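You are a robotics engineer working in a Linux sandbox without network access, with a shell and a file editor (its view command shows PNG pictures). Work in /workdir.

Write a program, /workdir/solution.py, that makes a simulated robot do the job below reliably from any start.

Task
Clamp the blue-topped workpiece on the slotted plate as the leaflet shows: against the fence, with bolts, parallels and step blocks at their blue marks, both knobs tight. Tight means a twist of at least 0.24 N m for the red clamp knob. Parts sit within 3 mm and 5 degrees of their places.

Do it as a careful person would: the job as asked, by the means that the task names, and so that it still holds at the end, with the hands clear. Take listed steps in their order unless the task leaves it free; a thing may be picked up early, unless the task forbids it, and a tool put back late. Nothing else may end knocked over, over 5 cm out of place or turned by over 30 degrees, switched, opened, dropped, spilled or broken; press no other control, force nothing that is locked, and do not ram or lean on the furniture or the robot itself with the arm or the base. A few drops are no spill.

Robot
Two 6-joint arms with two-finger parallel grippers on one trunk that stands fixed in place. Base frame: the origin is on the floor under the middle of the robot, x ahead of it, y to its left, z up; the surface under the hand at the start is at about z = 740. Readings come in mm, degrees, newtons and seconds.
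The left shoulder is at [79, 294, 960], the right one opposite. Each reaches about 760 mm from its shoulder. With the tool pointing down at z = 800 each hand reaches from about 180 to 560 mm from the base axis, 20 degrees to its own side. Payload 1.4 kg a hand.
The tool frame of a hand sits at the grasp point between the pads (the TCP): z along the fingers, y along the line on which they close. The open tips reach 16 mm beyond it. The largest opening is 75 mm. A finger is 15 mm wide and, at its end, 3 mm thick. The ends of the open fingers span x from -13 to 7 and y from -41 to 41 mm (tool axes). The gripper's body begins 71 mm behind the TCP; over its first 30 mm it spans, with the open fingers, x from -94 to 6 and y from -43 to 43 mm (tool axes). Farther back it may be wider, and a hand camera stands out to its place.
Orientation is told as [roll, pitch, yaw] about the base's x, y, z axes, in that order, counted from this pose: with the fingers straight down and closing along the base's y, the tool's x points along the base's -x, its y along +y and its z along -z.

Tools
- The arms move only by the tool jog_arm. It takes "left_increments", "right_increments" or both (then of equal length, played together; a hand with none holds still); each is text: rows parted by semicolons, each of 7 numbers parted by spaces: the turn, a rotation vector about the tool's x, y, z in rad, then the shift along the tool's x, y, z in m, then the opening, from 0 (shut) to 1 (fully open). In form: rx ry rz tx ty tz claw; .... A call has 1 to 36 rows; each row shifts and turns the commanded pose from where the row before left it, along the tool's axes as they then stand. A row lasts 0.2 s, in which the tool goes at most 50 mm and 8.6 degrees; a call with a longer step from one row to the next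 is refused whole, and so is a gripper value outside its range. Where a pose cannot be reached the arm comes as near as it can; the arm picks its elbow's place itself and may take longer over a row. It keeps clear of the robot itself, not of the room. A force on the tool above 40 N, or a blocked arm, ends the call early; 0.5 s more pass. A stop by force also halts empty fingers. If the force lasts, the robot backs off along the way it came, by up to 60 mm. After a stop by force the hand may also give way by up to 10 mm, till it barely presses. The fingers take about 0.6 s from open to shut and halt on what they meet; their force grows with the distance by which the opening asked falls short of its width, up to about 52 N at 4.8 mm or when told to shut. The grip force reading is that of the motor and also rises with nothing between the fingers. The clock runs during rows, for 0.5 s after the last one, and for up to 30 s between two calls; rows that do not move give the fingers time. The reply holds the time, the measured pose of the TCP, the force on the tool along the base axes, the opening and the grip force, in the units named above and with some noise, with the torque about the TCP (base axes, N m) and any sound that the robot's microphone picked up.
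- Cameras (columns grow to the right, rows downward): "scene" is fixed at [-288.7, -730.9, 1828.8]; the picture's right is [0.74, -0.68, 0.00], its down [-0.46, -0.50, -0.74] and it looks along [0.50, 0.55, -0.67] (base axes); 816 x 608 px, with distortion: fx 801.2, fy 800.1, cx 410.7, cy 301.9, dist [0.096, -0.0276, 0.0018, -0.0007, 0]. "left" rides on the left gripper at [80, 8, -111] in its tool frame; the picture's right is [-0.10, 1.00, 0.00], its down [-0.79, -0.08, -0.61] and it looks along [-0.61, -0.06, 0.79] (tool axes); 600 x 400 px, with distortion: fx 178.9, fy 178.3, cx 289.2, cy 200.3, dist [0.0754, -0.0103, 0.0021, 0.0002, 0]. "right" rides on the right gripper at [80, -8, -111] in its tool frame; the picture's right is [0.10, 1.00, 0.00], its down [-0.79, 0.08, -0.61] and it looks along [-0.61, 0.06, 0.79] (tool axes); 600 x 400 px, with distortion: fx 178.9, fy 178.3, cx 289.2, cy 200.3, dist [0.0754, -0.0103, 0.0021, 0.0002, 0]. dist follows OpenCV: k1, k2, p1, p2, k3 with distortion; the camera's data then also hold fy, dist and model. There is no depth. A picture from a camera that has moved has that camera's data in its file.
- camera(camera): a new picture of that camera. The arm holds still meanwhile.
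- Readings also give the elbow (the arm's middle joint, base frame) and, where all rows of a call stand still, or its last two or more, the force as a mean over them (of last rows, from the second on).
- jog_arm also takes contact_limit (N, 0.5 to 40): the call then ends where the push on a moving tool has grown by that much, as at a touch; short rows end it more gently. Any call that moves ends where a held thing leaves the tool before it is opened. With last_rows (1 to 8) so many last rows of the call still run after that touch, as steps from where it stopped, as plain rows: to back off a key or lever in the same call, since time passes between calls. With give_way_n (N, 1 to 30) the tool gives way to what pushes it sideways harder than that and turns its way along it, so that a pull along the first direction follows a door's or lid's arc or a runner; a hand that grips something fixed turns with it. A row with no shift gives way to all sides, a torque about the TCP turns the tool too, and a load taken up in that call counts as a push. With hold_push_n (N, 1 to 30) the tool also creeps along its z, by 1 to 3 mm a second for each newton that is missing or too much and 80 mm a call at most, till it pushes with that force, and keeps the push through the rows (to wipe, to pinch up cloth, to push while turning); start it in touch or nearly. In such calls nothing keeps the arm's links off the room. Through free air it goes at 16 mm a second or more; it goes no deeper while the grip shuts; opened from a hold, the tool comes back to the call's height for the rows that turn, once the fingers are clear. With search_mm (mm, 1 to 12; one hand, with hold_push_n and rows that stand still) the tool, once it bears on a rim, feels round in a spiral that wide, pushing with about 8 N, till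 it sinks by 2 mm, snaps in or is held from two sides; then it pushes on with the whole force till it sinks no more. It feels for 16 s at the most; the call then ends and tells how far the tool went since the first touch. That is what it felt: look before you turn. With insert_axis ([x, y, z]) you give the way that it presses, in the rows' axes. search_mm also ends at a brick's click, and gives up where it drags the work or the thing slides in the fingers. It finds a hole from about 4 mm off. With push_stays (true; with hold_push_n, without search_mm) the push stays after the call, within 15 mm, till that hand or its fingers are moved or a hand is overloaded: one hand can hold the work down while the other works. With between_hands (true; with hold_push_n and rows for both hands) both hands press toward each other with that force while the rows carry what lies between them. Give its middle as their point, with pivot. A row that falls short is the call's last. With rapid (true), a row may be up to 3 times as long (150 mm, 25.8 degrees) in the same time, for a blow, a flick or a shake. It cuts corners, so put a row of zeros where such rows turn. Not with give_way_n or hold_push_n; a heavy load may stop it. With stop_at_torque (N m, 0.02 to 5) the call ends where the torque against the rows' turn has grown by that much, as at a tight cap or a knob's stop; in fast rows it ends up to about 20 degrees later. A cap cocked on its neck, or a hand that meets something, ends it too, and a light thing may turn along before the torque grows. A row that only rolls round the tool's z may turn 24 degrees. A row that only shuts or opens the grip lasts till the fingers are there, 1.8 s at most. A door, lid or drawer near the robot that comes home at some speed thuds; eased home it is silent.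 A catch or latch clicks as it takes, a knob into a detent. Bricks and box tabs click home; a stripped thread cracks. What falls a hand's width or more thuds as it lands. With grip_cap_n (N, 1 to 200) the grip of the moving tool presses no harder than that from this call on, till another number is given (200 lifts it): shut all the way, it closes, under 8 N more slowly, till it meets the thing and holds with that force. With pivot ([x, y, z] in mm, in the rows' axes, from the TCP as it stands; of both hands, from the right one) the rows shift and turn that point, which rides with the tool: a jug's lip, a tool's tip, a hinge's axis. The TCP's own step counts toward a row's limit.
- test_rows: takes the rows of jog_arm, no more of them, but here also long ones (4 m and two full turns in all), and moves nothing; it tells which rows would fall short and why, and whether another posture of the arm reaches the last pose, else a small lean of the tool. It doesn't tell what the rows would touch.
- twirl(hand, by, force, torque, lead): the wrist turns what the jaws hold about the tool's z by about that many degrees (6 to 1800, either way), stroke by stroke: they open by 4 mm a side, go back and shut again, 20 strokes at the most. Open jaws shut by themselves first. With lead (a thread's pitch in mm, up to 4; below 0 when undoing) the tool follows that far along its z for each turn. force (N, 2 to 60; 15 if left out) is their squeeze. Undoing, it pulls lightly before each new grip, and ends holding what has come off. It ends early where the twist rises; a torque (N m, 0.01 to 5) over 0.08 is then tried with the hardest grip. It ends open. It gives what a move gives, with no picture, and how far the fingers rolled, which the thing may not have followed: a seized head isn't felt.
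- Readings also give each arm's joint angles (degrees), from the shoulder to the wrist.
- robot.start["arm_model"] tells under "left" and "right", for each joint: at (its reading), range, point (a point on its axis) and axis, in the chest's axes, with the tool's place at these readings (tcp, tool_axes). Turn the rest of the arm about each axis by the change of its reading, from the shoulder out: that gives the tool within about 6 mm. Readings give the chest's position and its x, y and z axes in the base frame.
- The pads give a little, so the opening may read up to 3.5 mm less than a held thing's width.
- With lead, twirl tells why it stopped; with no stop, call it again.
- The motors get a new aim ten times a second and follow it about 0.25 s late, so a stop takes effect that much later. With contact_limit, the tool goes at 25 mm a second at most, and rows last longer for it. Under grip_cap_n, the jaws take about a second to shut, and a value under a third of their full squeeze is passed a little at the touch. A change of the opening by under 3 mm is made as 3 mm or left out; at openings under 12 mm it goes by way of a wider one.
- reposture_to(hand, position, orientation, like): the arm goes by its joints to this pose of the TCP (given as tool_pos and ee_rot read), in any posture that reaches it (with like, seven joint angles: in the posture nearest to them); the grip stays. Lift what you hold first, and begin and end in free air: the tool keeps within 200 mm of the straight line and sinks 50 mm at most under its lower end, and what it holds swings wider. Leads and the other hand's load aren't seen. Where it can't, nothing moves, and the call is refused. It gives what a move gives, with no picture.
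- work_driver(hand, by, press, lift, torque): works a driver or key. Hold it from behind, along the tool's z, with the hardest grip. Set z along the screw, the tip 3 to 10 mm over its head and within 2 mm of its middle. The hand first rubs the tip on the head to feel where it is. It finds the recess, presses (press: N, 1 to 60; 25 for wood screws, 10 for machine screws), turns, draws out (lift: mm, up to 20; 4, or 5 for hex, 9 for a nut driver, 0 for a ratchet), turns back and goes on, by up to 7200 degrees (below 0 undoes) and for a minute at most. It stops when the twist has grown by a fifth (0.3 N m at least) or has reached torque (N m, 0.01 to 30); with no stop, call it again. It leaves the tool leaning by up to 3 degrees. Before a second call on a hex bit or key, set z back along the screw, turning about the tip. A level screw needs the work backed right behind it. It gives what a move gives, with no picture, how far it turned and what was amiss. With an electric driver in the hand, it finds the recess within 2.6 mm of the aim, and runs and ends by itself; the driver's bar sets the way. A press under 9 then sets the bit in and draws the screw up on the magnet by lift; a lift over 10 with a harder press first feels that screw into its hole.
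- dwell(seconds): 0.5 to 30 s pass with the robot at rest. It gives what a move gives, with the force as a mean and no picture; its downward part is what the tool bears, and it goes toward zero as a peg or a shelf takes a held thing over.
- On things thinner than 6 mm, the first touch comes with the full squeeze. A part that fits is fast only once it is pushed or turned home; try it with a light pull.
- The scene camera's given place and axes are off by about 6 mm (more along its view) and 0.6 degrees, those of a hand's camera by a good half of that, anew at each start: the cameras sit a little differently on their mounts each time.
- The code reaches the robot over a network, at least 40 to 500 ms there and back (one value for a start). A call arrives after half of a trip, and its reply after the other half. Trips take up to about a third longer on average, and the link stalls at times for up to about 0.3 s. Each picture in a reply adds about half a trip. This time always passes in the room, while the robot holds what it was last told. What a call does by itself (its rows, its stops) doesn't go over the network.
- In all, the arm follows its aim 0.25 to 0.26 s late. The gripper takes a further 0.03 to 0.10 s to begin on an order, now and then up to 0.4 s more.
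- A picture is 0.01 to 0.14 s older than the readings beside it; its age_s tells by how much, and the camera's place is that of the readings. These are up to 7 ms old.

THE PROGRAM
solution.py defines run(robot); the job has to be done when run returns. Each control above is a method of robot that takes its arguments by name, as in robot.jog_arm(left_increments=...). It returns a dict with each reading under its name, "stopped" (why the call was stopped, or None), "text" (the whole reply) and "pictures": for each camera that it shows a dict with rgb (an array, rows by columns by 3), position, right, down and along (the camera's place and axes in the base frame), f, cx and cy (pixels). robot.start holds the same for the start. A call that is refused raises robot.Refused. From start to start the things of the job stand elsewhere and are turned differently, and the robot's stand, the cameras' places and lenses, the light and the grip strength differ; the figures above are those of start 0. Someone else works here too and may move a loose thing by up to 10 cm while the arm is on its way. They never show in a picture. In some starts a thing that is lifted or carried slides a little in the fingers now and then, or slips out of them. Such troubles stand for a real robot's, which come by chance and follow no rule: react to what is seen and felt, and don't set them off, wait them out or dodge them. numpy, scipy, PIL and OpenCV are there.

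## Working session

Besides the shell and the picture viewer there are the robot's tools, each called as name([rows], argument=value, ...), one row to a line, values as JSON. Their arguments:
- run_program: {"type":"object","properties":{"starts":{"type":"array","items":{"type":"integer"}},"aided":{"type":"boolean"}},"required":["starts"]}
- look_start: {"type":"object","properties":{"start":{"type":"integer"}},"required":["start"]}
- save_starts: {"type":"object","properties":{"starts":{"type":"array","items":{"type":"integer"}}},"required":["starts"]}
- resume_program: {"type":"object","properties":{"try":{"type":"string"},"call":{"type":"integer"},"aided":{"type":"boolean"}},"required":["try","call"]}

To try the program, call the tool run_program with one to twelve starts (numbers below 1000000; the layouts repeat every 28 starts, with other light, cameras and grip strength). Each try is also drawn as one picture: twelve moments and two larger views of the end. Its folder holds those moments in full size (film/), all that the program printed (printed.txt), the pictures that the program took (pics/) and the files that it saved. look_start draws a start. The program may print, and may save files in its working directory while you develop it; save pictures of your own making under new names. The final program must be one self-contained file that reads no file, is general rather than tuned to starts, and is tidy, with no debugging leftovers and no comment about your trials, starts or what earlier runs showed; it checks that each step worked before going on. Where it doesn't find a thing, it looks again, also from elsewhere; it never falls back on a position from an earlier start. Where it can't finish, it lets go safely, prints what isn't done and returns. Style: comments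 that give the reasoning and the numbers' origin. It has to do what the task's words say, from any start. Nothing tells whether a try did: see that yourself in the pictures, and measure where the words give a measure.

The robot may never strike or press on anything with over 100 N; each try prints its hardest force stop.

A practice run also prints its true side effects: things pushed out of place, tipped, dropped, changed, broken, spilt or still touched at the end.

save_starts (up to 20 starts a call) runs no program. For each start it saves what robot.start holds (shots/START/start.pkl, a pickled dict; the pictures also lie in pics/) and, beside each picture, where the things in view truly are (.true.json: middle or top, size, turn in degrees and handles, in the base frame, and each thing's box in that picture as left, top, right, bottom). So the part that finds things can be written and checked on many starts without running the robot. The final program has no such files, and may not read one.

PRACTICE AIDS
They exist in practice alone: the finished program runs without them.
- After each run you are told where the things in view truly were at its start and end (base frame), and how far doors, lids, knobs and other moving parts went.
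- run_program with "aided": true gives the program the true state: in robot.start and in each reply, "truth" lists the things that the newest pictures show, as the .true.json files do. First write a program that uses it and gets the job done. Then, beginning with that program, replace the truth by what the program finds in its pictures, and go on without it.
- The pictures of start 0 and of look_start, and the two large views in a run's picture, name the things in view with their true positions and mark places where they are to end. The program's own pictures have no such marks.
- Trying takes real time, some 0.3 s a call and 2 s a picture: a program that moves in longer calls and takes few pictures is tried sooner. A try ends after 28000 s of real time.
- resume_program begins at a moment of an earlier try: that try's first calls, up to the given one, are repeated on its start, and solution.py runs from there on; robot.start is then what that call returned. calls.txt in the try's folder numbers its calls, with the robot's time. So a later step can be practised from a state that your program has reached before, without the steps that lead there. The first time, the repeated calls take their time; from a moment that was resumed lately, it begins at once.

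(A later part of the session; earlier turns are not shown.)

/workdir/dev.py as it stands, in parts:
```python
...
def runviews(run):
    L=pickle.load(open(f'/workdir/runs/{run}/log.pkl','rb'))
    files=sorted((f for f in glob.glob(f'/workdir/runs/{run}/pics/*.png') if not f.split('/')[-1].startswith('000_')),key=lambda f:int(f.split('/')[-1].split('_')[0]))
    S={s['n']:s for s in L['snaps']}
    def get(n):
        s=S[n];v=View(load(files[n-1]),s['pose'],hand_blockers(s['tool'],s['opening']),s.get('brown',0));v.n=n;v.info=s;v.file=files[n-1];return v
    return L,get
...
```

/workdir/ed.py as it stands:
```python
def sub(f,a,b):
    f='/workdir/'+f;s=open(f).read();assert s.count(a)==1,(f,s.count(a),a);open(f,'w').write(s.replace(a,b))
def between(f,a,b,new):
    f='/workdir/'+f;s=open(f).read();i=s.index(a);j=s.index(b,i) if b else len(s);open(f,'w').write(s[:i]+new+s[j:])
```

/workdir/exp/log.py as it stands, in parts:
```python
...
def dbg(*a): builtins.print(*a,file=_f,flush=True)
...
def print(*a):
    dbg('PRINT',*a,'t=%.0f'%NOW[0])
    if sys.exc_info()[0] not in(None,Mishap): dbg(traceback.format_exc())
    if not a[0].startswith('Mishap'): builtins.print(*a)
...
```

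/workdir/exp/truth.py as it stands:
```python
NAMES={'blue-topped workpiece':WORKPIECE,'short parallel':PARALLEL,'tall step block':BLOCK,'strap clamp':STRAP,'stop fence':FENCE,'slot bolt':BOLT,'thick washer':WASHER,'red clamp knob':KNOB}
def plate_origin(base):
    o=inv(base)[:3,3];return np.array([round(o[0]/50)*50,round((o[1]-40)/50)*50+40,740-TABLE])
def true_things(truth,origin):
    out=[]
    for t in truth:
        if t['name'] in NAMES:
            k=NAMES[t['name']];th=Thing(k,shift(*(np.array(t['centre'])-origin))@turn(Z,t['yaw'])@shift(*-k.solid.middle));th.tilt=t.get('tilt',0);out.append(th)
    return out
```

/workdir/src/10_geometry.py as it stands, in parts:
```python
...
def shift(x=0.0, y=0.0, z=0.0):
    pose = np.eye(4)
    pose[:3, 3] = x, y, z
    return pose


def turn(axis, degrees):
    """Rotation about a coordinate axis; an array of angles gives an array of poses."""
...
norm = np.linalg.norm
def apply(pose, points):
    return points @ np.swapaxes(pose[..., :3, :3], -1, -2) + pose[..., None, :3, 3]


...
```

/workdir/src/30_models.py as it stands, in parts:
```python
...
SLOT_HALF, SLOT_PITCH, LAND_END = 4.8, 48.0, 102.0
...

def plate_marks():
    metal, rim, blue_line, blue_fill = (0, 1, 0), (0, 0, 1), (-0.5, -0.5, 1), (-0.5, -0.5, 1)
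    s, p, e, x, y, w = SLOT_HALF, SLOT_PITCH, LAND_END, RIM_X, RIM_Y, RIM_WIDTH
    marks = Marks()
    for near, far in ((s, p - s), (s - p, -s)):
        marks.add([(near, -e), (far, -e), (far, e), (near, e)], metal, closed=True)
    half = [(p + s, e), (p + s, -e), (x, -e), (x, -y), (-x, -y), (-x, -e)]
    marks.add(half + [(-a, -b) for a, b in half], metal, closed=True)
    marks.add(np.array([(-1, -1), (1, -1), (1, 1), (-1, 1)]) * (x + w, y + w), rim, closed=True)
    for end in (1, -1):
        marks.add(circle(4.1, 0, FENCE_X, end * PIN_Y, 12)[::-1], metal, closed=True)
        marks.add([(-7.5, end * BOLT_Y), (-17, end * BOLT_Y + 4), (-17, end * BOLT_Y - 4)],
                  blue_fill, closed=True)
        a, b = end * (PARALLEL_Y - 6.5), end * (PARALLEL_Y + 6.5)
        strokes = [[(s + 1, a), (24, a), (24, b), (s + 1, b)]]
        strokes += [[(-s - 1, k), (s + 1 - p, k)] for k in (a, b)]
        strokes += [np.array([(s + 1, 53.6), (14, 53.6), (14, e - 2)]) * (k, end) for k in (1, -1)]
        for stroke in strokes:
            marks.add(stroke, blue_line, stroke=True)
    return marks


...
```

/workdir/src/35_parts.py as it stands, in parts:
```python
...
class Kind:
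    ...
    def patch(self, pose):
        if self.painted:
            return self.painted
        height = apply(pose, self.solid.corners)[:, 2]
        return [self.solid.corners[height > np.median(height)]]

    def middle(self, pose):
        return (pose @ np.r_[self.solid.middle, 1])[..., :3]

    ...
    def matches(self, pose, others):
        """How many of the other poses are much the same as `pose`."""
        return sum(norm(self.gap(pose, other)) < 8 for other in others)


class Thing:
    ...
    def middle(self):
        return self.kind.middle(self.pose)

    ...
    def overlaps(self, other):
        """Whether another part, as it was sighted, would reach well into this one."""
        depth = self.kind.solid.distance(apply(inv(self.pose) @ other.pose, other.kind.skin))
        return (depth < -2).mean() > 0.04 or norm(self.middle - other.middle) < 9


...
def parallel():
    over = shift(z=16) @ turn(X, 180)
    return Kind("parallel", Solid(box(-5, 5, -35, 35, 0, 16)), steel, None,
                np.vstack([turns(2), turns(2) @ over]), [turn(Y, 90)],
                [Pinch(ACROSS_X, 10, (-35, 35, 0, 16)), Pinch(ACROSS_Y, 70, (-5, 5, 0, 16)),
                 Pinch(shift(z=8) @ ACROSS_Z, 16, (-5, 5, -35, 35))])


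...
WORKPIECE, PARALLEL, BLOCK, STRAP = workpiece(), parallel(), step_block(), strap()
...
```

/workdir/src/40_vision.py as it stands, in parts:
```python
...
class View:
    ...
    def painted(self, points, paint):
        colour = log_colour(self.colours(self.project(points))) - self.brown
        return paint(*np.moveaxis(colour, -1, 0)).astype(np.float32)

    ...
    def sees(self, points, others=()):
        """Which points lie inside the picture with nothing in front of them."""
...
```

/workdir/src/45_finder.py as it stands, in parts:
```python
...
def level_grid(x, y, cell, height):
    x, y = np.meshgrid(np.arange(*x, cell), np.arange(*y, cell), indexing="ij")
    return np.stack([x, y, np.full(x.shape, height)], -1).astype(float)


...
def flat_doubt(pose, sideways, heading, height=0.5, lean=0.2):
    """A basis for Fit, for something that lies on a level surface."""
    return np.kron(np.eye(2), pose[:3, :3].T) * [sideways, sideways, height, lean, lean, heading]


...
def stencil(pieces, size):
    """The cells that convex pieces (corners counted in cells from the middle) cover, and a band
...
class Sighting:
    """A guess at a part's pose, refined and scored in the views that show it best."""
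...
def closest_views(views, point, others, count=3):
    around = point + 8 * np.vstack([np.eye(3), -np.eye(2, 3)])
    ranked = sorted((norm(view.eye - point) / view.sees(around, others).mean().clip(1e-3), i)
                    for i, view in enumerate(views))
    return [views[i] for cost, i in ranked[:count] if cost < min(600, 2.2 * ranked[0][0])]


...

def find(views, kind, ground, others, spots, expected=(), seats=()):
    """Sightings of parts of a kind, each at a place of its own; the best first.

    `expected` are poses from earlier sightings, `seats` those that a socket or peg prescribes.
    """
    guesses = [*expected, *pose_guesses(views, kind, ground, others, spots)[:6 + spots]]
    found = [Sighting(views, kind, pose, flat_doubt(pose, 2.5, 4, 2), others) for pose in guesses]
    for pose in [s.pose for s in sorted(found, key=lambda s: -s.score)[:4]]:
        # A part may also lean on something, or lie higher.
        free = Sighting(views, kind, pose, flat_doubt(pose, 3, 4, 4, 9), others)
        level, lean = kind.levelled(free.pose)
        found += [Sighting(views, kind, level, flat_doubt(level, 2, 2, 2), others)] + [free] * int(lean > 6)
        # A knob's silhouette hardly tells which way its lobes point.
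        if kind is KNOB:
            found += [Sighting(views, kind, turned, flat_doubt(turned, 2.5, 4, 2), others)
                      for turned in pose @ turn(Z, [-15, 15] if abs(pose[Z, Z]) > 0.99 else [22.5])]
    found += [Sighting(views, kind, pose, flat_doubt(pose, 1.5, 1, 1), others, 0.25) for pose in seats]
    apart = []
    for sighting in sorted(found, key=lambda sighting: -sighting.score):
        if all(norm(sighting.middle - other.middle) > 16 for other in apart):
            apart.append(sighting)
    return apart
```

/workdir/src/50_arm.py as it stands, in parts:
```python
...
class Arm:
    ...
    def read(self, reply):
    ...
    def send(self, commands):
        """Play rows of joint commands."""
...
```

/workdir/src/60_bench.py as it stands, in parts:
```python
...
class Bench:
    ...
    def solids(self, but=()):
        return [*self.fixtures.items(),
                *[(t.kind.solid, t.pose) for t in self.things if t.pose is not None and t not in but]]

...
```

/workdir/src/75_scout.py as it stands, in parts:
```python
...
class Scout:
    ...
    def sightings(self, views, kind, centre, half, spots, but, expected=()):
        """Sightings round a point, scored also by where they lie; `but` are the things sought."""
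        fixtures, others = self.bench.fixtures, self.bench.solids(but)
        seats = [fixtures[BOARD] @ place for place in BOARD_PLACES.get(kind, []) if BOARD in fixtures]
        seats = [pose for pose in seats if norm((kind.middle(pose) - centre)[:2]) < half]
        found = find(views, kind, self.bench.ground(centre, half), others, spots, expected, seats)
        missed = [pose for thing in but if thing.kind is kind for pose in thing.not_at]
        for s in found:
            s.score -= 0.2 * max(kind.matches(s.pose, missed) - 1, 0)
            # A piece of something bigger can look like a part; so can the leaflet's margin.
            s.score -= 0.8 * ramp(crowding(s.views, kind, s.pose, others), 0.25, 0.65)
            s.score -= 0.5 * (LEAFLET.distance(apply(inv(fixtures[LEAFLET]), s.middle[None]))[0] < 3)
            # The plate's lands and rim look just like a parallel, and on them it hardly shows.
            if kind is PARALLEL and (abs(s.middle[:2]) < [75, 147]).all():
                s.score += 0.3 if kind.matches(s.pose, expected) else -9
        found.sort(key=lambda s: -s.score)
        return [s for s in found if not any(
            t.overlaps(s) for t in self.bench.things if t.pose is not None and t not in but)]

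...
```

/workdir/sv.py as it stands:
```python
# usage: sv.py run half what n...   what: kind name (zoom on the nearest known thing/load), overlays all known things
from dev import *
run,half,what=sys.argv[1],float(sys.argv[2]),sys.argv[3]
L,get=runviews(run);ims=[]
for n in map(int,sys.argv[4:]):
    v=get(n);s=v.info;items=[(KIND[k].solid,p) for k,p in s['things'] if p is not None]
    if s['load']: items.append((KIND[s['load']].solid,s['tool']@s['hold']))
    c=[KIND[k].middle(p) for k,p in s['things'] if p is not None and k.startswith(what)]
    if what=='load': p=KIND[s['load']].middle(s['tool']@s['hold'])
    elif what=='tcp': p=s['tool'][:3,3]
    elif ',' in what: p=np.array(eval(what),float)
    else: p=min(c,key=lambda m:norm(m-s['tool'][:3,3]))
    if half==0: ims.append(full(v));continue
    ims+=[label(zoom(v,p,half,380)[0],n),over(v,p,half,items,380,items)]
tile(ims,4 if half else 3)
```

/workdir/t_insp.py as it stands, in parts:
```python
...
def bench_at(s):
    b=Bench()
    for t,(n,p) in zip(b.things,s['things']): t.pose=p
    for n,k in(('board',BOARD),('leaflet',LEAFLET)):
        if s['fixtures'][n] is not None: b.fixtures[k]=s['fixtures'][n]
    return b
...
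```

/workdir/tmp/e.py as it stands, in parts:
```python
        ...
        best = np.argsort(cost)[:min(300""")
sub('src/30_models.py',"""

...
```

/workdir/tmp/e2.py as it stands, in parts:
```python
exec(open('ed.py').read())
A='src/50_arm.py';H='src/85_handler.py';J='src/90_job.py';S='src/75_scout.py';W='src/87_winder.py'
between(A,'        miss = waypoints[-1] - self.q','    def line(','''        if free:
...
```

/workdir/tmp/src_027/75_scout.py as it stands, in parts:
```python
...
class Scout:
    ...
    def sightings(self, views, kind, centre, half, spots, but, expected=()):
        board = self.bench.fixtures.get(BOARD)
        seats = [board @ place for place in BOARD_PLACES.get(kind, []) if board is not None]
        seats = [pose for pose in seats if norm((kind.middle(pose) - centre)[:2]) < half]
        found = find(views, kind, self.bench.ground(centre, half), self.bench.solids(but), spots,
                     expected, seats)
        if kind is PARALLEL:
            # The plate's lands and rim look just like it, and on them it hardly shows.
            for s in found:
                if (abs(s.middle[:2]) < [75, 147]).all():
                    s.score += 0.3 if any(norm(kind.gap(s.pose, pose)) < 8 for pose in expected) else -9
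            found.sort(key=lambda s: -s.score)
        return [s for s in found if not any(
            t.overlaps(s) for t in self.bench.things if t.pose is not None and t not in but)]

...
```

```bash
cd /workdir && awk '/STEP parallel/{f=1} f' runs/041_start96/dbg.txt | grep -vE "^     (load|grip|settle|sight)|   wind|!! send" | cut -c1-170 | head -90
```

```text
STEP parallel -1
    snap 85 l t=545 plate n=799 s=0.78 [-0.4  0.8 -1.2  0.1 -0.1 -0.1]
    snap 86 l t=550 plate n=52 s=0.96 UNLOCKED
   sightings parallel [85, 86] 0.78+0.78 [121. 158. -22.] | 0.36+0.32 [ 78. 137. -25.] | 0.34+0.03 [ 95. 137. -25.]
  inspect parallel (120.9 158.5 -30.0 yaw 105.5 tilt 0.1) err [-0.1  0.5 -0. ] yaw 0 cpu 65
 pick parallel left cost 4.3 w 10 tilt 37 q [ 25.  65.  60.  25. 113.  34.] hold [  -2.   -0.   24. -106. -106.   36.] to (-12.2 -20.0 0.0 yaw 90.0 tilt 0.0)
    snap 87 l t=556 plate n=133 s=0.97 UNLOCKED
   track parallel (120.8 159.3 -30.0 yaw 105.5 tilt 0.1) moved [ 0.8 -0.1  0.  -0.  -0.   0. ] err [-0.2  1.3  0. ] yaw 1
    snap 88 l t=559 plate n=146 s=0.88 UNLOCKED
   track parallel (120.0 158.6 -30.1 yaw 105.0 tilt 0.1) moved [-0.5  0.9 -0.1  0.   0.1 -0.5] err [-1.   0.6 -0.1] yaw 0
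    snap 89 l t=569 plate n=135 s=0.96 UNLOCKED
   see_load  (119.4 157.0 23.6 yaw 104.3 tilt 0.7) err [-0.6  0.1  1.6] yaw -1 T1
    snap 90 l t=574 plate n=947 s=0.90 [ 0.5  1.   0.5 -0.1 -0.1  0.2]
   see_load  (-18.7 -21.5 35.1 yaw 89.6 tilt 0.5) err [-0.7 -0.5  0.1] yaw -1 T1
    snap 91 l t=578 plate n=888 s=0.83 [-0.4 -0.4 -0.  -0.1  0.  -0.1]
   see_load  (-10.6 -19.4 4.4 yaw 89.8 tilt 0.4) err [-0.7 -0.4  0.4] yaw -1 T1
    snap 92 l t=583 plate n=884 s=0.84 [ 0.3  0.2 -0.1  0.1 -0.1 -0. ]
   see_load  (-10.9 -22.4 6.9 yaw 89.8 tilt 0.7) err [-0.9 -0.3 -0.1] yaw -1
    snap 93 l t=586 plate n=882 s=0.83 [ 0.  -0.5  1.1 -0.1 -0.1 -0. ]
   see_load  (-10.8 -20.1 2.8 yaw 90.0 tilt 0.1) err [-0.8 -0.1 -0.2] yaw -1 T1
  approach ->-0.5 (-11.3 -19.4 -0.5 yaw 90.1 tilt 0.3) F [-1.0, 0.7, 1.7]
    snap 94 l t=589 plate n=874 s=0.82 [-0.3  0.3 -0.9  0.1  0.1  0. ]
  feel_load (-9.3 -19.8 0.0 yaw 90.3 tilt 0.2) err [0.8 0.1 0. ] yaw -1 T1
  touch_down off 2.9 (-9.3 -19.8 0.0 yaw 90.3 tilt 0.2) aim (-12.2 -20.0 0.0 yaw 90.0 tilt 0.0)
    snap 95 l t=591 plate n=880 s=0.83 [-0.  -0.1  0.2 -0.  -0.   0. ]
   see_load  (-9.4 -20.0 4.0 yaw 90.1 tilt 0.4) err [0.6 0.  0. ] yaw 0
    snap 96 l t=592 plate n=877 s=0.83 [-0.1 -0.1  0.3  0.  -0.  -0. ]
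   see_load  (-10.4 -20.7 3.6 yaw 89.9 tilt 0.4) err [0.6 0.3 0.6] yaw -0
    snap 97 l t=594 plate n=879 s=0.83 [-0.3 -0.2  0.   0.  -0.  -0. ]
   see_load  (-10.4 -21.2 4.6 yaw 89.9 tilt 0.5) err [ 0.6 -0.1 -0.4] yaw -0
  approach ->0.3 (-12.2 -20.1 0.3 yaw 89.9 tilt 0.5) F [-1.1, 1.8, 1.2]
    snap 98 l t=597 plate n=870 s=0.81 [ 0.   0.3 -0.   0.  -0.   0. ]
  feel_load (-11.2 -20.5 0.2 yaw 89.9 tilt 0.5) err [ 0.9 -0.4  0.2] yaw -0
  touch_down off 1.1 (-11.2 -20.5 0.2 yaw 89.9 tilt 0.5) aim (-12.2 -20.0 0.0 yaw 90.0 tilt 0.0)
    snap 99 l t=600 plate n=896 s=0.85 [ 0.  -0.6  0.2 -0.1 -0.  -0. ]
   see_load  (-8.7 -21.4 10.8 yaw 90.1 tilt 1.1) err [ 1.2 -0.3 -0.2] yaw 0 T1
    snap 100 l t=608 plate n=880 s=0.82 [ 0.2 -0.2  0.9 -0.  -0.1 -0. ]
   see_load  (-10.7 -21.4 3.7 yaw 89.8 tilt 0.8) err [ 1.2 -0.3 -0.3] yaw -0
  approach ->0.1 (-13.1 -18.7 0.1 yaw 89.9 tilt 0.1) F [-5.7, 7.5, 0.3]
    snap 101 l t=610 plate n=879 s=0.81 [-0.3  0.3 -0.8  0.1  0.1  0. ]
  feel_load (-10.3 -19.5 0.0 yaw 89.8 tilt 0.3) err [ 3.7 -0.5 -1. ] yaw -0
  touch_down off 2.0 (-10.3 -19.5 0.0 yaw 89.8 tilt 0.3) aim (-12.2 -20.0 0.0 yaw 90.0 tilt 0.0)
    snap 102 l t=612 plate n=885 s=0.83 [-0.2 -0.2  0.  -0.  -0.  -0. ]
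   see_load  (-12.8 -22.3 6.2 yaw 90.1 tilt 0.5) err [ 3.2 -0.3 -0.8] yaw 0
    snap 103 l t=617 plate n=884 s=0.81 [ 0.   0.1 -0.1  0.   0.   0. ]
   see_load  (-11.1 -20.9 3.5 yaw 90.0 tilt 1.1) err [ 3.7  0.1 -0.5] yaw 0 T1
  approach ->-0.4 (-11.2 -20.6 -0.4 yaw 90.1 tilt 1.1) F [-1.2, 0.2, 2.7]
    snap 104 l t=621 plate n=871 s=0.79 [ 0.   0.2 -0.3  0.   0.   0. ]
  feel_load (-13.7 -21.2 0.6 yaw 89.8 tilt 1.1) err [ 0.1 -0.2 -0.4] yaw -0 T1
  touch_down off 2.0 (-13.7 -21.2 0.6 yaw 89.8 tilt 1.1) aim (-12.2 -20.0 0.0 yaw 90.0 tilt 0.0)
    snap 105 l t=626 plate n=909 s=0.89 [ 0.1  0.  -0.  -0.  -0.   0. ]
   track parallel (-14.5 -21.4 -0.0 yaw 89.7 tilt 0.0) moved [-0.4  0.5 -0.  -0.   0.  -0.3] err [-0.5 -0.4 -0. ] yaw -0
    snap 106 r t=640 plate n=566 s=0.85 [-0.2  0.6 -0.2  0.1  0.   0.1]
    snap 107 r t=648 plate n=674 s=0.82 [ 1.1 -2.   0.1 -0.1  0.1 -0.2]
  review parallel (-14.2 -21.4 -0.0 yaw 89.7 tilt 0.1) err [-0.2 -0.4 -0. ] yaw -0
PRINT Mishap: a parallel is 2.5 mm off its place. t=648
    snap 108 r t=653 plate n=650 s=0.83 [ 0.2  0.1  0.  -0.   0.   0. ]
    snap 109 r t=659 plate n=612 s=0.81 [-0.2  0.2 -0.2  0.   0.1  0. ]
   sightings parallel [108, 109] 0.15+0.70 [-25.   8.   8.] | 0.40+0.32 [0. 4. 8.] | 0.31+0.17 [  6. -18.   6.] | 0.04+0.36 [-18. -16.   3.]
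  inspect parallel None  cpu 69
    snap 110 r t=664 plate n=578 s=0.80 [ 0.6  0.4 -0.3  0.1 -0.1 -0. ]
    snap 111 r t=674 plate n=508 s=0.83 [ 0.5  0.1 -0.  -0.  -0.1 -0.1]
   sightings parallel [110, 111] -0.01+0.22 [-16. -22.   8.] | 0.33+0.52 [-16.   6.   6.] | 0.43+0.46 [ 14. -46.  -3.] | 0.09+0.39 [-34. -42.   5.]
  inspect parallel None  cpu 70
    snap 112 r t=679 plate n=808 s=0.89 [-0.3  0.2 -0.2  0.   0.1  0.1]
    snap 113 r t=686 plate n=762 s=0.84 [-0.1 -0.1 -0.3  0.   0.  -0. ]
    snap 114 r t=691 plate n=857 s=0.83 [-0.7  0.3 -0.4 -0.   0.1  0.1]
   sightings parallel [112, 113, 114] 0.41+0.38 [ -76. -148.  -24.] | 0.74+0.74 [ 57. -22.   3.] | 0.62+0.71 [46. 72.  8.] | 0.77+0.59 [-62.  42.  -4.]
    snap 115 r t=695 plate n=887 s=0.88 [ 0.2  0.2  0.3 -0.  -0.1  0. ]
    snap 116 r t=700 plate n=908 s=0.90 [ 0.3  0.2  0.2  0.1 -0.   0. ]
    snap 117 r t=705 plate n=655 s=0.87 [ 0.5  0.6  0.7  0.1 -0.1 -0. ]
   sightings parallel [115, 116, 117] 0.38+0.11 [ -46. -176.  -26.] | 0.87+0.71 [54. 67.  2.] | 0.73+0.79 [ 61. -33.  -3.] | 0.79+0.34 [-64.  67.   1.]
    snap 118 l t=720 plate n=284 s=0.80 [ 0.8  0.4  1.6 -0.1 -0.2  0.1]
    snap 119 l t=723 plate n=901 s=0.86 [-0.3  0.8 -0.4  0.1  0.1 -0. ]
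    snap 120 l t=727 plate n=331 s=0.96 [ 1.3  0.9  0.1  0.  -0.2  0. ]
    snap 121 l t=730 plate n=0 s=0.00 UNLOCKED
    snap 122 l t=740 plate n=494 s=0.86 [ 0.3 -1.   0.4 -0.1 -0.1 -0. ]
    snap 123 r t=751 plate n=704 s=0.86 [-1.6 -0.  -0.  -0.   0.2  0. ]
    snap 124 r t=756 plate n=0 s=0.00 UNLOCKED
    snap 125 r t=759 plate n=0 s=0.00 UNLOCKED
    snap 126 r t=763 plate n=25 s=0.98 UNLOCKED
    snap 127 r t=767 plate n=300 s=0.95 [ 0.2  0.5  0.2  0.1 -0.1  0.1]
   sightings parallel [125, 126, 127] 0.57+0.20 [  93. -484.  -17.] | 0.37+0.09 [341. 330. -23.] | 0.23+0.45 [ 200. -188.  -20.] | 0.34+0.31 [195.  78. -25.]
    snap 128 l t=781 plate n=702 s=0.81 [ 0.6  0.1  0.5  0.  -0.   0. ]
    snap 129 l t=784 plate n=125 s=0.97 UNLOCKED
    snap 130 l t=788 plate n=415 s=0.97 [ 0.3  0.3  0.2 -0.  -0.1 -0.1]
    snap 131 l t=792 plate n=0 s=0.00 UNLOCKED
    snap 132 l t=794 plate n=0 s=0.00 UNLOCKED
    snap 133 l t=800 plate n=722 s=0.70 [-1.  -0.2 -0.8 -0.1  0.  -0.2]
    snap 134 r t=813 plate n=645 s=0.85 [ 0.5  0.1  0.2 -0.  -0.   0. ]
```

```bash
cd /workdir && export OMP_NUM_THREADS=1 && cat t_insp.py | head -30; python sv.py 041_start96 70 " -25,8,8" 108 109 110 111 112 113 114 115
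```

```text
from dev import *
import re,types
exec(open('/workdir/exp/truth.py').read())
def bench_at(s):
    b=Bench()
    for t,(n,p) in zip(b.things,s['things']): t.pose=p
    for n,k in(('board',BOARD),('leaflet',LEAFLET)):
        if s['fixtures'][n] is not None: b.fixtures[k]=s['fixtures'][n]
    return b
if __name__=='__main__':
 for run in sys.argv[1:]:
  L,get=runviews(run);o=plate_origin(L['snaps'][-1]['base']);T=true_things(L['truth'],o)
  txt=open(f'runs/{run}/dbg.txt').read();last=None
  def rep(s):
    t=min((t for t in T if t.kind is s.kind),key=lambda t:norm(t.middle-s.middle));e=s.kind.gap(t.pose,s.pose)
    return '%.2f(%.2f+%.2f)'%(s.score,s.contrast,s.fit.support)+('[%.0f %.0f%s]'%(norm(t.middle-s.middle),norm(e[3:]),' T%d'%t.tilt if t.tilt else '') if norm(t.middle-s.middle)<20 else 'X(%d,%d)'%tuple(s.middle[:2]))
  n0=int(re.search(r'sightings bolt \[\d+, \d+, (\d+)\]',txt).group(1))
  views=[get(s['n']) for s in L['snaps'] if s['n']<=n0 and s['brown'].any()]
  b=bench_at(L['snaps'][-1]);sc=Scout(types.SimpleNamespace(bench=b))
  for k in Bench.PARTS:
    t0=time.time();S=sc.sightings(views,k,np.zeros(3),500,6,b.things);print(run[4:],'%-10s %.1fs'%(k.name,time.time()-t0),' | '.join(rep(s) for s in S[:Bench.PARTS[k]+1]))
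  for m in re.finditer(r'sightings ([a-z ]+) \[(\d+), (\d+)\].*\n  inspect.*?\(([-\d.]+) ([-\d.]+)',txt):
    k=KIND[m.group(1)];vs=[get(int(m.group(i))) for i in(2,3)];b=bench_at(vs[0].info);sc=Scout(types.SimpleNamespace(bench=b))
    t=min((t for t in b.things if t.kind is k and t.pose is not None),key=lambda t:norm(t.pose[:2,3]-[float(m.group(4)),float(m.group(5))]))
    S=sc.sightings(vs,k,t.middle,35,2,[t],[t.pose]);print('    close',k.name,' | '.join(rep(s) for s in S[:2]))
```

View /workdir/tmp/t.png

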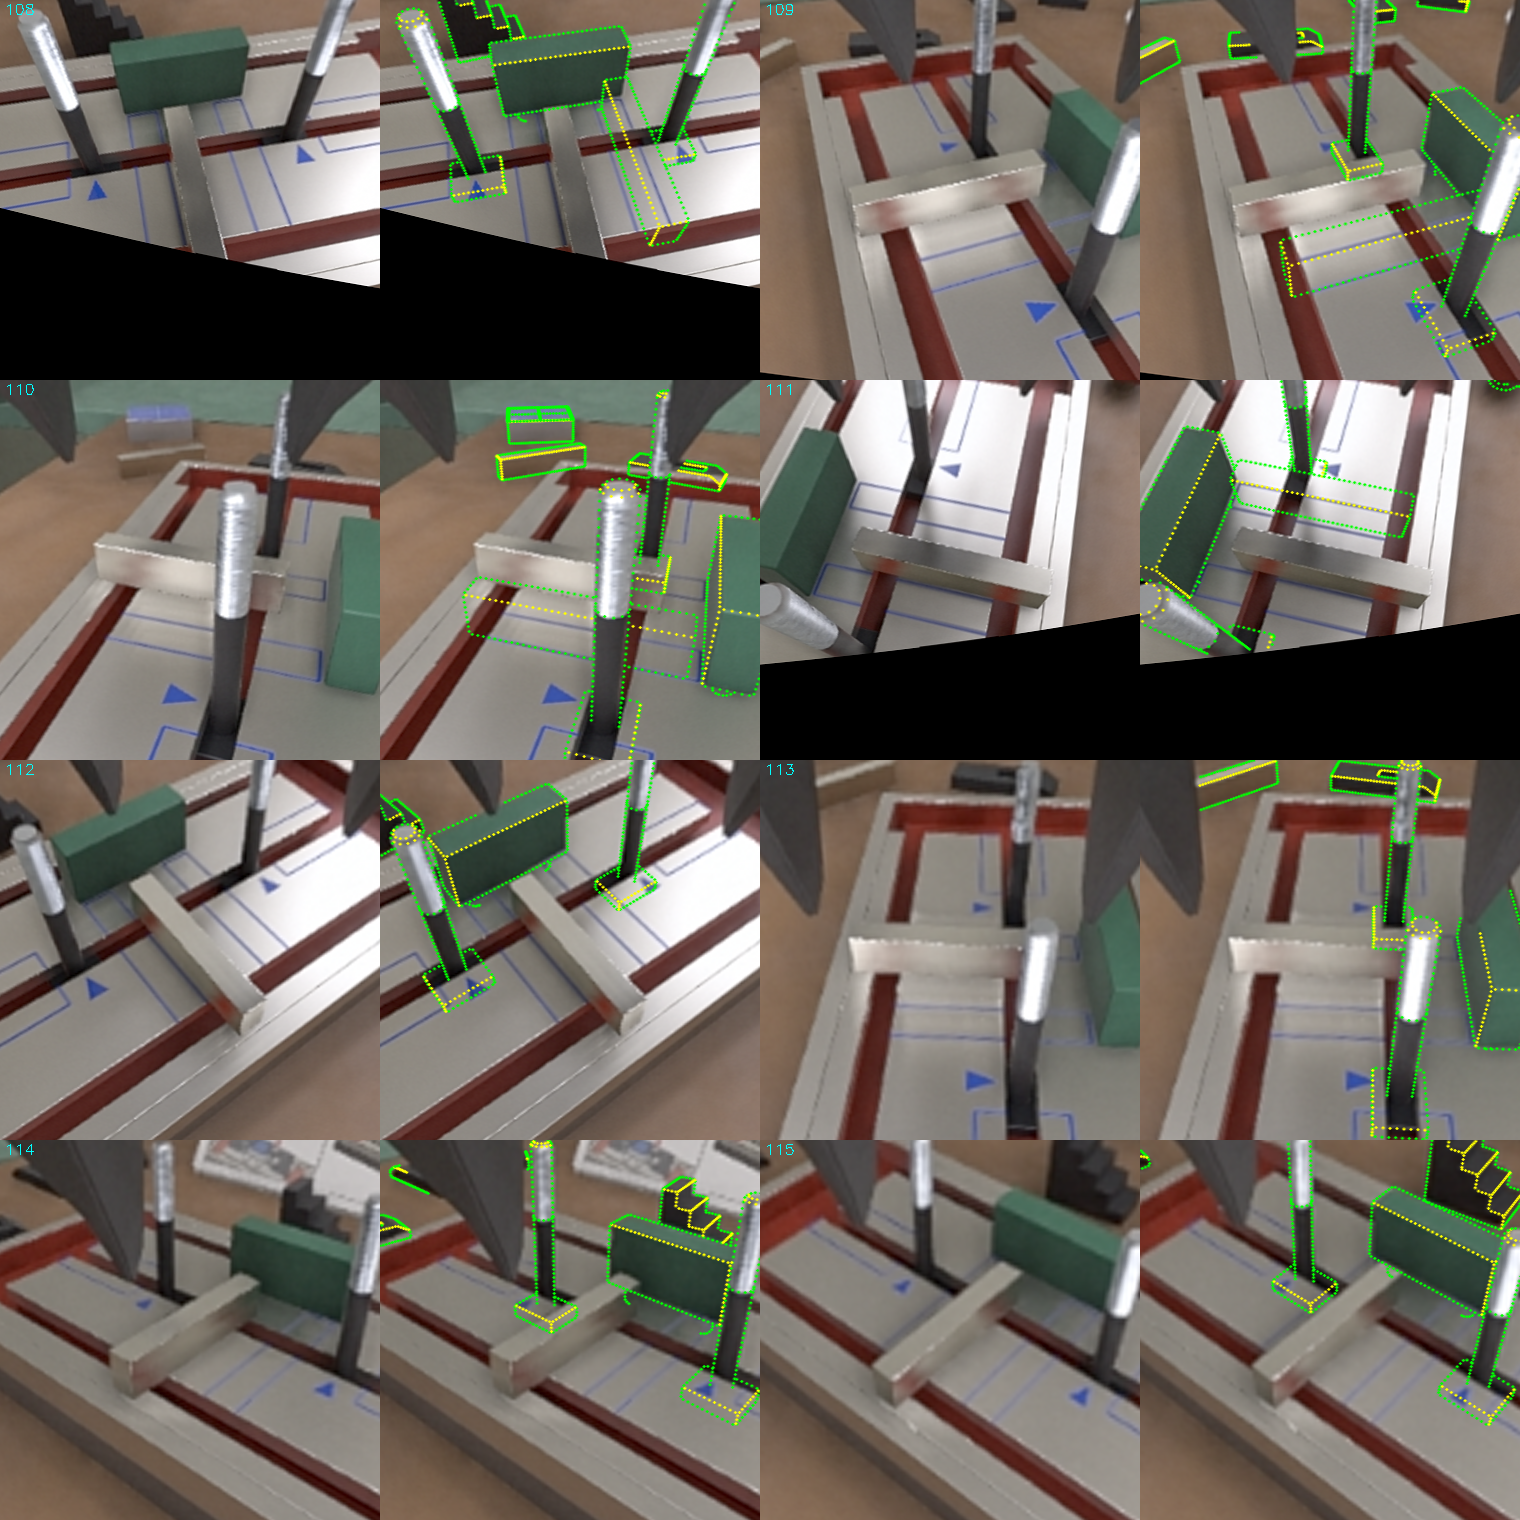

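```bash
cd /workdir && export OMP_NUM_THREADS=1 && python - <<'E'
from ed import *
sub('src/45_finder.py','''def find(views, kind, ground, others, spots, expected=(), seats=()):''','''def on_plate(point):
    return (abs(point[..., :2]) < [75, 147]).all(-1)


def edge_field(image, grain):
    """The edges in an image, as complex numbers of size 0 to 1. Their angles are doubled, so it
    does not matter which side is the brighter."""
    down, across = np.gradient(cv2.GaussianBlur(image, (0, 0), 0.8))
    field = (down + 1j * across) ** 2
    return field / (abs(field) + grain ** 2)


def edge_guesses(views, kind, centre, half, others):
    """Poses on the plate at which the rim of a part's top lies on edges; best first."""
    guesses = []
    for rest in kind.rests:
        top = apply(rest, kind.patch(rest)[0])
        sheet = level_grid((-80, 80), (-150, 150), 1, top[0, Z])
        field = np.zeros(sheet.shape[:2], complex)
        for view in closest_views(views, centre * [1, 1, 0], others):
            seen = view.sees(sheet.reshape(-1, 3), others).reshape(field.shape)
            field += seen * edge_field(view.painted(sheet, lambda red, blue, light: light), 0.015)
        # Along the slots, the plate's own lands and rim would pass for a parallel.
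        for heading in turn(Z, [0] if kind.round else np.arange(25, 156, 3)):
            rim = edge_field(stencil([apply(heading, top)[:, 1::-1]], 81)[0], 0.2)
            match = sum(cv2.filter2D(part(field), -1, part(rim)) for part in (np.real, np.imag))
            match *= norm((sheet - centre)[..., :2], axis=-1) < half
            best = np.unravel_index(match.argmax(), match.shape)
            guesses.append((match[best], shift(*sheet[best][:2]) @ heading @ rest))
    apart = []
    for score, pose in sorted(guesses, key=lambda guess: -guess[0]):
        if score > 0 and not kind.matches(pose, apart):
            apart.append(pose)
    return apart


def find(views, kind, ground, others, spots, expected=(), seats=()):''')
E
cat > t_edge.py <<'E'
from t_insp import *
def show(run,ns,centre,half,hide=True):
    L,get=runviews(run);vs=[get(n) for n in ns];b=bench_at(vs[-1].info);b.begun=True
    T=[t for t in b.things if t.kind is PARALLEL and (t.pose is None or on_plate(t.middle))]
    others=b.solids(T if hide else [])
    t0=time.time();G=edge_guesses(vs,PARALLEL,np.array(centre,float),half,others);t1=time.time()
    S=[Sighting(vs,PARALLEL,g,flat_doubt(g,2.5,4,2),others) for g in G[:6]]
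    print(run,ns,'%.1fs'%(t1-t0),'known',[t.middle.round() for t in T if t.pose is not None],' | '.join('%.2f+%.2f %s h%.0f'%(s.contrast,s.fit.support,s.middle.round(),np.degrees(np.arctan2(-s.pose[0,1],s.pose[1,1]))%180) for s in S))
if __name__=='__main__':
  for ns in ((108,109),(110,111),(112,113,114),(115,116,117),(145,146),(147,148),(149,150,151)):
    show('041_start96',ns,(-14,-21,8),50 if len(ns)==2 else 150)
E
python t_edge.py
```

```text
041_start96 (108, 109) 0.9s known [array([-14., -21.,   8.])] 0.15+0.70 [-25.   8.   8.] h88 | -0.09+0.17 [-10. -56.   6.] h21 | 0.05+0.30 [-21.   4.   1.] h88 | 0.11+0.33 [-18.   4.   2.] h89 | 0.15+0.70 [-25.   8.   8.] h88 | -0.01+0.12 [-61. -27.   8.] h19
041_start96 (110, 111) 0.9s known [array([-14., -21.,   8.])] 0.25+0.65 [-25.   7.   8.] h89 | -0.00+0.19 [-45. -50.   8.] h20 | -0.00+0.17 [-50. -49.   6.] h158 | 0.18+0.28 [-26.   2.   6.] h88 | 0.07+0.13 [-48. -54.   5.] h158 | -0.02+0.11 [-47. -46.   6.] h22
041_start96 (112, 113, 114) 1.0s known [] 0.40+0.47 [-29. 106.   8.] h90 | -0.35+0.37 [ -28. -110.    6.] h90 | 0.35+0.57 [-24. 107.   8.] h90 | 0.37+0.50 [-29. 106.   8.] h89 | -0.35+0.37 [ -28. -110.    6.] h90 | 0.12+0.37 [-24. 107.   9.] h90
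041_start96 (115, 116, 117) 1.0s known [] -0.25+0.38 [ -77. -151.    3.] h93 | 0.36+0.68 [-25.   7.   8.] h89 | -0.31+0.41 [  -8. -110.    4.] h90 | 0.14+0.24 [ -38. -135.   14.] h90 | -0.31+0.40 [  -8. -110.    4.] h90 | 0.01+0.42 [ -36. -138.   11.] h90
041_start96 (145, 146) 0.9s known [array([-14., -21.,   8.])] 0.15+0.73 [-25.   8.   8.] h88 | 0.12+0.33 [-18.   3.   3.] h89 | 0.12+0.32 [-18.   3.   3.] h89 | -0.17+0.21 [ -6. -55.   6.] h17 | -0.03+0.37 [-26.   5.   1.] h89 | 0.15+0.73 [-25.   8.   8.] h88
041_start96 (147, 148) 0.9s known [] 0.24+0.72 [-25.   7.   8.] h89 | 0.11+0.54 [-24.   4.   3.] h89 | -0.05+0.15 [-49. -58.   7.] h20 | 0.27+0.53 [-17.   4.   3.] h89 | -0.06+0.15 [-54. -42.   5.] h20 | 0.16+0.43 [-22.  10.   6.] h89
041_start96 (149, 150, 151) 1.0s known [] 0.35+0.66 [-25.   7.   8.] h89 | -0.42+0.44 [ -28. -114.    7.] h90 | 0.27+0.37 [  13. -138.    9.] h90 | 0.25+0.22 [ -27. -120.    9.] h88 | -0.42+0.44 [ -28. -114.    7.] h90 | -0.04+0.51 [  10. -143.    2.] h90
```

```bash
cd /workdir && export OMP_NUM_THREADS=1 && python - <<'E'
from ed import *
between('src/45_finder.py','def on_plate(point):','def find(views, kind, ground','''def edge_field(image, grain):
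    """The edges in an image, as complex numbers of size 0 to 1. Their angles are doubled, so it
    does not matter which side is the brighter."""
    down, across = np.gradient(cv2.GaussianBlur(image, (0, 0), 0.8))
    field = (down + 1j * across) ** 2
    return field / (abs(field) + grain ** 2)


def parallels_on_plate(views, centre, half, others, expected):
    """Sightings of a parallel on the plate, whose colour it shares, by its edges alone. Along the
    slots or at their ends it is not sought, for there the lands and the rim would pass for one."""
    guesses, views = [], closest_views(views, centre * [1, 1, 0], others)
    for rest in PARALLEL.rests:
        top = apply(rest, PARALLEL.patch(rest)[0])
        sheet = level_grid((-90, 90), (8 - LAND_END, LAND_END - 8), 1, top[0, Z])
        field = np.zeros(sheet.shape[:2], complex)
        for view in views:
            seen = view.sees(sheet.reshape(-1, 3), others).reshape(field.shape)
            field += seen * edge_field(view.painted(sheet, lambda red, blue, light: light), 0.015)
        for heading in turn(Z, np.arange(30, 151, 3)):
            rim = edge_field(stencil([apply(heading, top)[:, 1::-1]], 81)[0], 0.2)
            match = sum(cv2.filter2D(part(field), -1, part(rim)) for part in (np.real, np.imag))
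            match *= (norm((sheet - centre)[..., :2], axis=-1) < half + 20) & on_plate(sheet)
            best = np.unravel_index(match.argmax(), match.shape)
            guesses += [(match[best], shift(*sheet[best][:2]) @ heading @ rest)] * int(match[best] > 0)
    poses = [pose for pose in expected if on_plate(PARALLEL.middle(pose))]
    for _, pose in sorted(guesses, key=lambda guess: -guess[0]):
        poses += [pose] * (len(poses) < 5 and not PARALLEL.matches(pose, poses))
    found = [Sighting(views, PARALLEL, pose, flat_doubt(pose, 2.5, 3), others) for pose in poses]
    for sighting in found:
        sighting.score = 2 * sighting.fit.support - 0.2  # a true one has 0.55 to 0.8, chance 0.4
    return found


''')
sub('src/30_models.py','''def plate_marks():''','''def on_plate(points):
    return (abs(points[..., :2]) < [75, 147]).all(-1)


def plate_marks():''')
sub('src/75_scout.py','''            # The plate's lands and rim look just like a parallel, and on them it hardly shows.
            if kind is PARALLEL and (abs(s.middle[:2]) < [75, 147]).all():
                s.score += 0.3 if kind.matches(s.pose, expected) else -9
''','''        if kind is PARALLEL:
            found = [s for s in found if not on_plate(s.middle)]
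            found += parallels_on_plate(views, centre, half, others, expected) if self.bench.begun else []
''')
E
grep -n "def between" -A8 ed.py; cat > t_edge.py <<'E'
from t_insp import *
def show(run,ns,centre,half,hide=True,exp=False):
    L,get=runviews(run);vs=[get(n) for n in ns];b=bench_at(vs[-1].info);b.begun=True
    T=[t for t in b.things if t.kind is PARALLEL and t.pose is not None and on_plate(t.middle)]
    t=min(T,key=lambda t:norm(t.middle-centre)) if T else None
    others=b.solids([t] if hide else [])
    t0=time.time();S=parallels_on_plate(vs,np.array(centre,float),half,others,[t.pose] if exp else []);t1=time.time()
    S=[s for s in S if not any(u.overlaps(s) for u in b.things if u.pose is not None and (u is not t or not hide))]
    S.sort(key=lambda s:-s.score)
    return ' | '.join('%.2f %s%s'%(s.score,'ok' if t and PARALLEL.matches(s.pose,[t.pose]) and norm(s.middle-t.middle)<2 else s.middle.round(),'' ) for s in S[:2])
if __name__=='__main__':
  for ns in ((108,109),(110,111),(112,113,114),(115,116,117),(145,146),(147,148),(149,150,151)):
    print(ns,show('041_start96',ns,(-14,-21,8),35 if len(ns)==2 else 150))
  for run in sorted(glob.glob('runs/041*')):
    txt=open(run+'/dbg.txt').read()
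    for m in re.finditer(r'snap (\d+) .*\n(?:  !! send.*\n)*    snap (\d+) .*\n  review parallel \(([-\d.]+) ([-\d.]+)',txt):
        ns=int(m.group(1)),int(m.group(2));c=np.array([float(m.group(3)),float(m.group(4)),8])
        print(run[5:],ns,show(run[5:],ns,c,35),'   || wide',show(run[5:],ns,c,150),'  || known',show(run[5:],ns,c,150,False))
E
python t_edge.py
```

```text
3:def between(f,a,b,new):
4-    f='/workdir/'+f;s=open(f).read();i=s.index(a);j=s.index(b,i) if b else len(s);open(f,'w').write(s[:i]+new+s[j:])
(108, 109) 1.20 [-25.   8.   8.] | 1.20 [-25.   8.   8.]
(110, 111) 1.10 [-25.   7.   8.] | 0.36 [-29.  18.   5.]
(112, 113, 114) 1.23 [-25.   7.   8.] | 1.22 [-25.   7.   8.]
(115, 116, 117) 1.16 [-25.   7.   8.] | 1.16 [-25.   7.   8.]
(145, 146) 1.25 [-25.   8.   8.] | 1.25 [-25.   8.   8.]
(147, 148) 1.24 [-25.   7.   8.] | 0.70 [-23.   4.   4.]
(149, 150, 151) 1.13 [-25.   7.   8.] | 0.61 [-19.   0.   5.]
041_start100 (78, 79) 0.71 [-17. -27.   5.] | 0.58 [ -8. -44.   5.]    || wide 0.89 [-24.  96.   5.] | 0.89 [-24.  96.   5.]   || known 
041_start100 (91, 92) 1.33 ok | 1.32 ok    || wide 1.32 ok | 0.94 [-12.  17.   5.]   || known 
041_start103 (108, 109) 0.84 [ -9. -20.   5.] | 0.76 [-12. -20.   5.]    || wide 0.84 [ -9. -20.   5.] | 0.58 [-29.  98.   8.]   || known 
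041_start103 (141, 142) 1.56 ok | 0.69 [-12.   6.   5.]    || wide 1.56 ok | 0.69 [-12.   6.   5.]   || known 
041_start104 (111, 112) 1.34 ok | 0.58 [-18. -23.   3.]    || wide 1.34 ok | 0.17 [-21.  55.   8.]   || known 0.38 [  1. -34.   5.] | 0.10 [-32.  61.   5.]
041_start104 (126, 127) 1.24 ok | 0.76 [-8. 21.  5.]    || wide 1.24 ok | 0.76 [-8. 21.  5.]   || known 
041_start107 (77, 78) 1.52 ok | 0.94 [-10. -18.   5.]    || wide 1.52 ok | 0.94 [-10. -18.   5.]   || known 
041_start107 (97, 98) 1.41 ok | 1.40 ok    || wide 1.41 ok | 1.40 ok   || known 
041_start109 (118, 119) 1.16 ok | 0.91 [-11. -17.   4.]    || wide 1.16 ok | 0.79 [-12. -30.   8.]   || known 
041_start109 (141, 142) 0.82 ok | 0.81 [-10.  10.   8.]    || wide 0.82 ok | 0.81 [-10.  10.   8.]   || known 
041_start109 (145, 146) 0.78 ok | 0.39 [-9. 12.  5.]    || wide 0.78 ok | 0.43 [ 2. 85.  9.]   || known 
041_start109 (149, 150) 0.79 ok | 0.28 [-10.  10.   5.]    || wide 0.79 ok | 0.42 [ 4. 86.  8.]   || known 
041_start110 (84, 85) 1.44 ok | 1.30 [-11. -17.   5.]    || wide 0.74 [72. 76.  8.] | 0.71 [-18.  98.   5.]   || known 
041_start110 (96, 97) 0.85 ok | 0.84 ok    || wide 0.82 [-27. -94.   8.] | 0.80 [-27. -95.   8.]   || known 
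041_start87 (90, 91) 1.13 ok | 0.73 [-19. -18.   8.]    || wide 1.13 ok | 0.44 [ 17. 104.   6.]   || known 
041_start87 (104, 105) 0.71 ok | 0.70 ok    || wide 0.71 ok | 0.70 ok   || known 
041_start87 (116, 117) 0.90 ok | 0.78 [-9. 21.  5.]    || wide 0.90 ok | 0.78 [-9. 21.  5.]   || known 
041_start88 (125, 126) 1.13 ok | 0.97 [ -6. -21.   4.]    || wide 1.13 ok | 0.97 [ -6. -21.   4.]   || known 
041_start88 (139, 140) 1.19 ok | 0.95 [ -6. -21.   4.]    || wide 1.19 ok | 0.95 [ -6. -21.   4.]   || known 
041_start88 (150, 151) 1.10 ok | 0.43 [ -7. -19.   5.]    || wide 1.10 ok | 0.43 [ -7. -19.   5.]   || known 0.22 [ 22. -36.   8.] | 0.21 [-18. -31.   8.]
041_start88 (165, 166) 1.13 ok | 0.90 [-14.  20.   5.]    || wide 1.13 ok | 0.90 [-14.  20.   5.]   || known 
041_start89 (95, 96) 1.43 ok | 1.06 [ -8. -26.   5.]    || wide 1.43 ok | 1.00 [ -8. -26.   5.]   || known 
041_start89 (113, 114) 1.37 ok | 0.80 [ -7. -27.   5.]    || wide 0.86 [-28.  93.   8.] | 0.84 [-28.  93.   8.]   || known 
041_start89 (137, 138) 1.21 ok | 1.15 [-8. 19.  5.]    || wide 1.21 ok | 0.42 [-20.  19.   5.]   || known 
041_start89 (149, 150) 1.35 ok | 1.34 ok    || wide 1.34 ok | 0.59 [-12.  24.   5.]   || known 0.34 [68. 42.  5.] | -0.04 [-21.  37.   8.]
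041_start89 (167, 168) 1.28 ok | 1.27 ok    || wide 1.27 ok | 0.81 [-22.  88.   7.]   || known 
041_start90 (96, 97) 0.85 ok | 0.84 ok    || wide 0.84 ok | 0.70 [-10. -20.   6.]   || known 
041_start90 (106, 107) 0.95 [-10. -20.   5.] | 0.93 [-10. -20.   5.]    || wide 0.95 [-10. -20.   5.] | 0.93 [-10. -20.   5.]   || known 
041_start90 (122, 123) 0.64 ok | 0.64 ok    || wide 0.64 ok | 0.64 ok   || known 
041_start93 (80, 81) 1.18 ok | 0.96 [-17. -20.   8.]    || wide 1.18 ok | 0.97 [ -24. -106.    9.]   || known 0.64 [-18.  99.   9.] | -0.06 [-22.  90.   8.]
041_start93 (92, 93) 1.12 [-11.  25.   5.] | 0.85 [-21.  19.   8.]    || wide 1.03 [-28. -94.   8.] | 0.98 [-28. -94.   8.]   || known 
041_start93 (104, 105) 1.49 ok | 1.18 [-10.  15.   5.]    || wide 1.49 ok | 1.18 [-10.  15.   5.]   || known 
041_start96 (106, 107) 1.30 ok | 0.37 [-15. -19.   8.]    || wide 1.30 ok | 0.79 [-29.  89.   8.]   || known 
```

```bash
cd /workdir && export OMP_NUM_THREADS=1 && python - <<'E'
from ed import *
sub('src/45_finder.py','''        sheet = level_grid((-90, 90), (8 - LAND_END, LAND_END - 8), 1, top[0, Z])''','''        sheet = level_grid((-90, 90), (18 - LAND_END, LAND_END - 18), 1, top[0, Z])''')
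sub('src/45_finder.py','''    for sighting in found:
        sighting.score = 2 * sighting.fit.support - 0.2  # a true one has 0.55 to 0.8, chance 0.4
    return found
''','''    # A true one has a support of 0.45 to 0.8. One that stands also half fits as if it lay.
    for s in found:
        s.score = 2 * s.fit.support + 0.15 * min(PARALLEL.matches(s.pose, expected), 1)
        s.score -= 0.2 if abs(s.pose[Z, Z]) > 0.9 else 0.5
    return [s for s in found if abs(s.middle[Y]) < LAND_END - 14]
''')
E
cat > t_edge2.py <<'E'
from t_edge import *
for run in sorted(glob.glob('runs/041*')):
    txt=open(run+'/dbg.txt').read();out=[]
    L,get=runviews(run[5:])
    for m in re.finditer(r'snap (\d+) .*\n(?:  !! send.*\n)*    snap (\d+) .*\n  review fence',txt):
        vs=[get(int(m.group(i))) for i in(1,2)];b=bench_at(vs[-1].info)
        for e in(-1,1):
            g=shift(-12.2,20*e,0)@turn(Z,90)
            S=parallels_on_plate(vs,PARALLEL.middle(g),35,b.solids(),[g]);S=[s for s in S if not any(u.overlaps(s) for u in b.things if u.pose is not None)]
            out+=['%.2f'%max([s.score for s in S],default=0)]
        S=parallels_on_plate(vs,PARALLEL.middle(g),150,b.solids(),[]);S=[s for s in S if not any(u.overlaps(s) for u in b.things if u.pose is not None)]
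        out+=['w%.2f'%max([s.score for s in S],default=0)]
    tr=[]
    for m in re.finditer(r'snap (\d+) .*\n(?:  !! send.*\n)*    snap (\d+) .*\n  review parallel \(([-\d.]+) ([-\d.]+)',txt):
        ns=int(m.group(1)),int(m.group(2));c=np.array([float(m.group(3)),float(m.group(4)),8])
        tr.append(show(run[5:],ns,c,35,exp=True).split('|')[0])
    print(run[5:],'bare:',*out,' true:',*tr)
E
python t_edge2.py
```

```text
041_start100 bare: -0.05 0.16 w0.16  true: 1.19 ok  1.48 ok 
041_start103 bare: -0.05 0.64 w0.04  true: 1.00 ok  1.71 ok 
041_start104 bare: 0.33 0.64 w0.41  true: 1.48 ok  1.26 ok 
041_start107 bare: 0.53 0.30 w0.65  true: 1.66 ok  1.56 ok 
041_start109 bare: 0.38 0.58 w0.30  true: 1.31 ok  1.14 ok  0.96 ok  0.95 ok 
041_start110 bare: 0.34 0.68 w0.30  true: 1.59 ok  1.00 ok 
041_start87 bare: 0.23 0.63 w0.37  true: 1.27 ok  0.86 ok  1.04 ok 
041_start88 bare: 0.71 0.46 w0.27  true: 1.28 ok  1.34 ok  1.25 ok  1.28 ok 
041_start89 bare: 0.47 0.47 w1.09  true: 1.45 ok  1.52 ok  1.25 ok  1.50 ok  1.43 ok 
041_start90 bare: 0.71 0.46 w0.05  true: 1.00 ok  1.02 ok  0.79 ok 
041_start93 bare: 0.25 0.53 w0.31  true: 1.34 ok  1.05 ok  1.64 ok 
041_start96 bare: 0.93 -0.05 w0.00  true: 1.35 ok 
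```

```bash
cd /workdir && for f in runs/0{26,27,33,35,39,41}_*/dbg.txt; do awk -v d=$(basename $(dirname $f)) '/^STEP/{s=$2" "$3" "$4} /^    snap/{t=$4} /inspect .* None/{ if(!a[s]++) print d, s, t, "inspect None"} /not where it was/{ if(!b[s]++) print d, s, t, "track"}' $f; done | column -c 200 | head -50; python - <<'E'
import glob
print(open(sorted(glob.glob('/workdir/runs/041_start96/*.txt'))[0]).read()[:300])
E
ls runs/041_start96
```

```text
1 1.3 s jog_arm
2 4.3 s jog_arm
3 5.3 s reposture_to
4 6.9 s jog_arm
5 7.2 s camera
6 9.3 s jog_arm
7 9.6 s camera
8 10.1 s camera
9 13.4 s jog_arm
10 14.3 s reposture_to
11 14.6 s camera
12 17.1 s jog_arm
13 18.0 s reposture_to
14 18.3 s camera
15 20.6 s jog_arm
16 21.6 s reposture_to
17 21.9 s cam
calls.txt
check.pkl
dbg.txt
film
film.png
log.pkl
pics
printed.txt
solution.pybash: column: command not found
```

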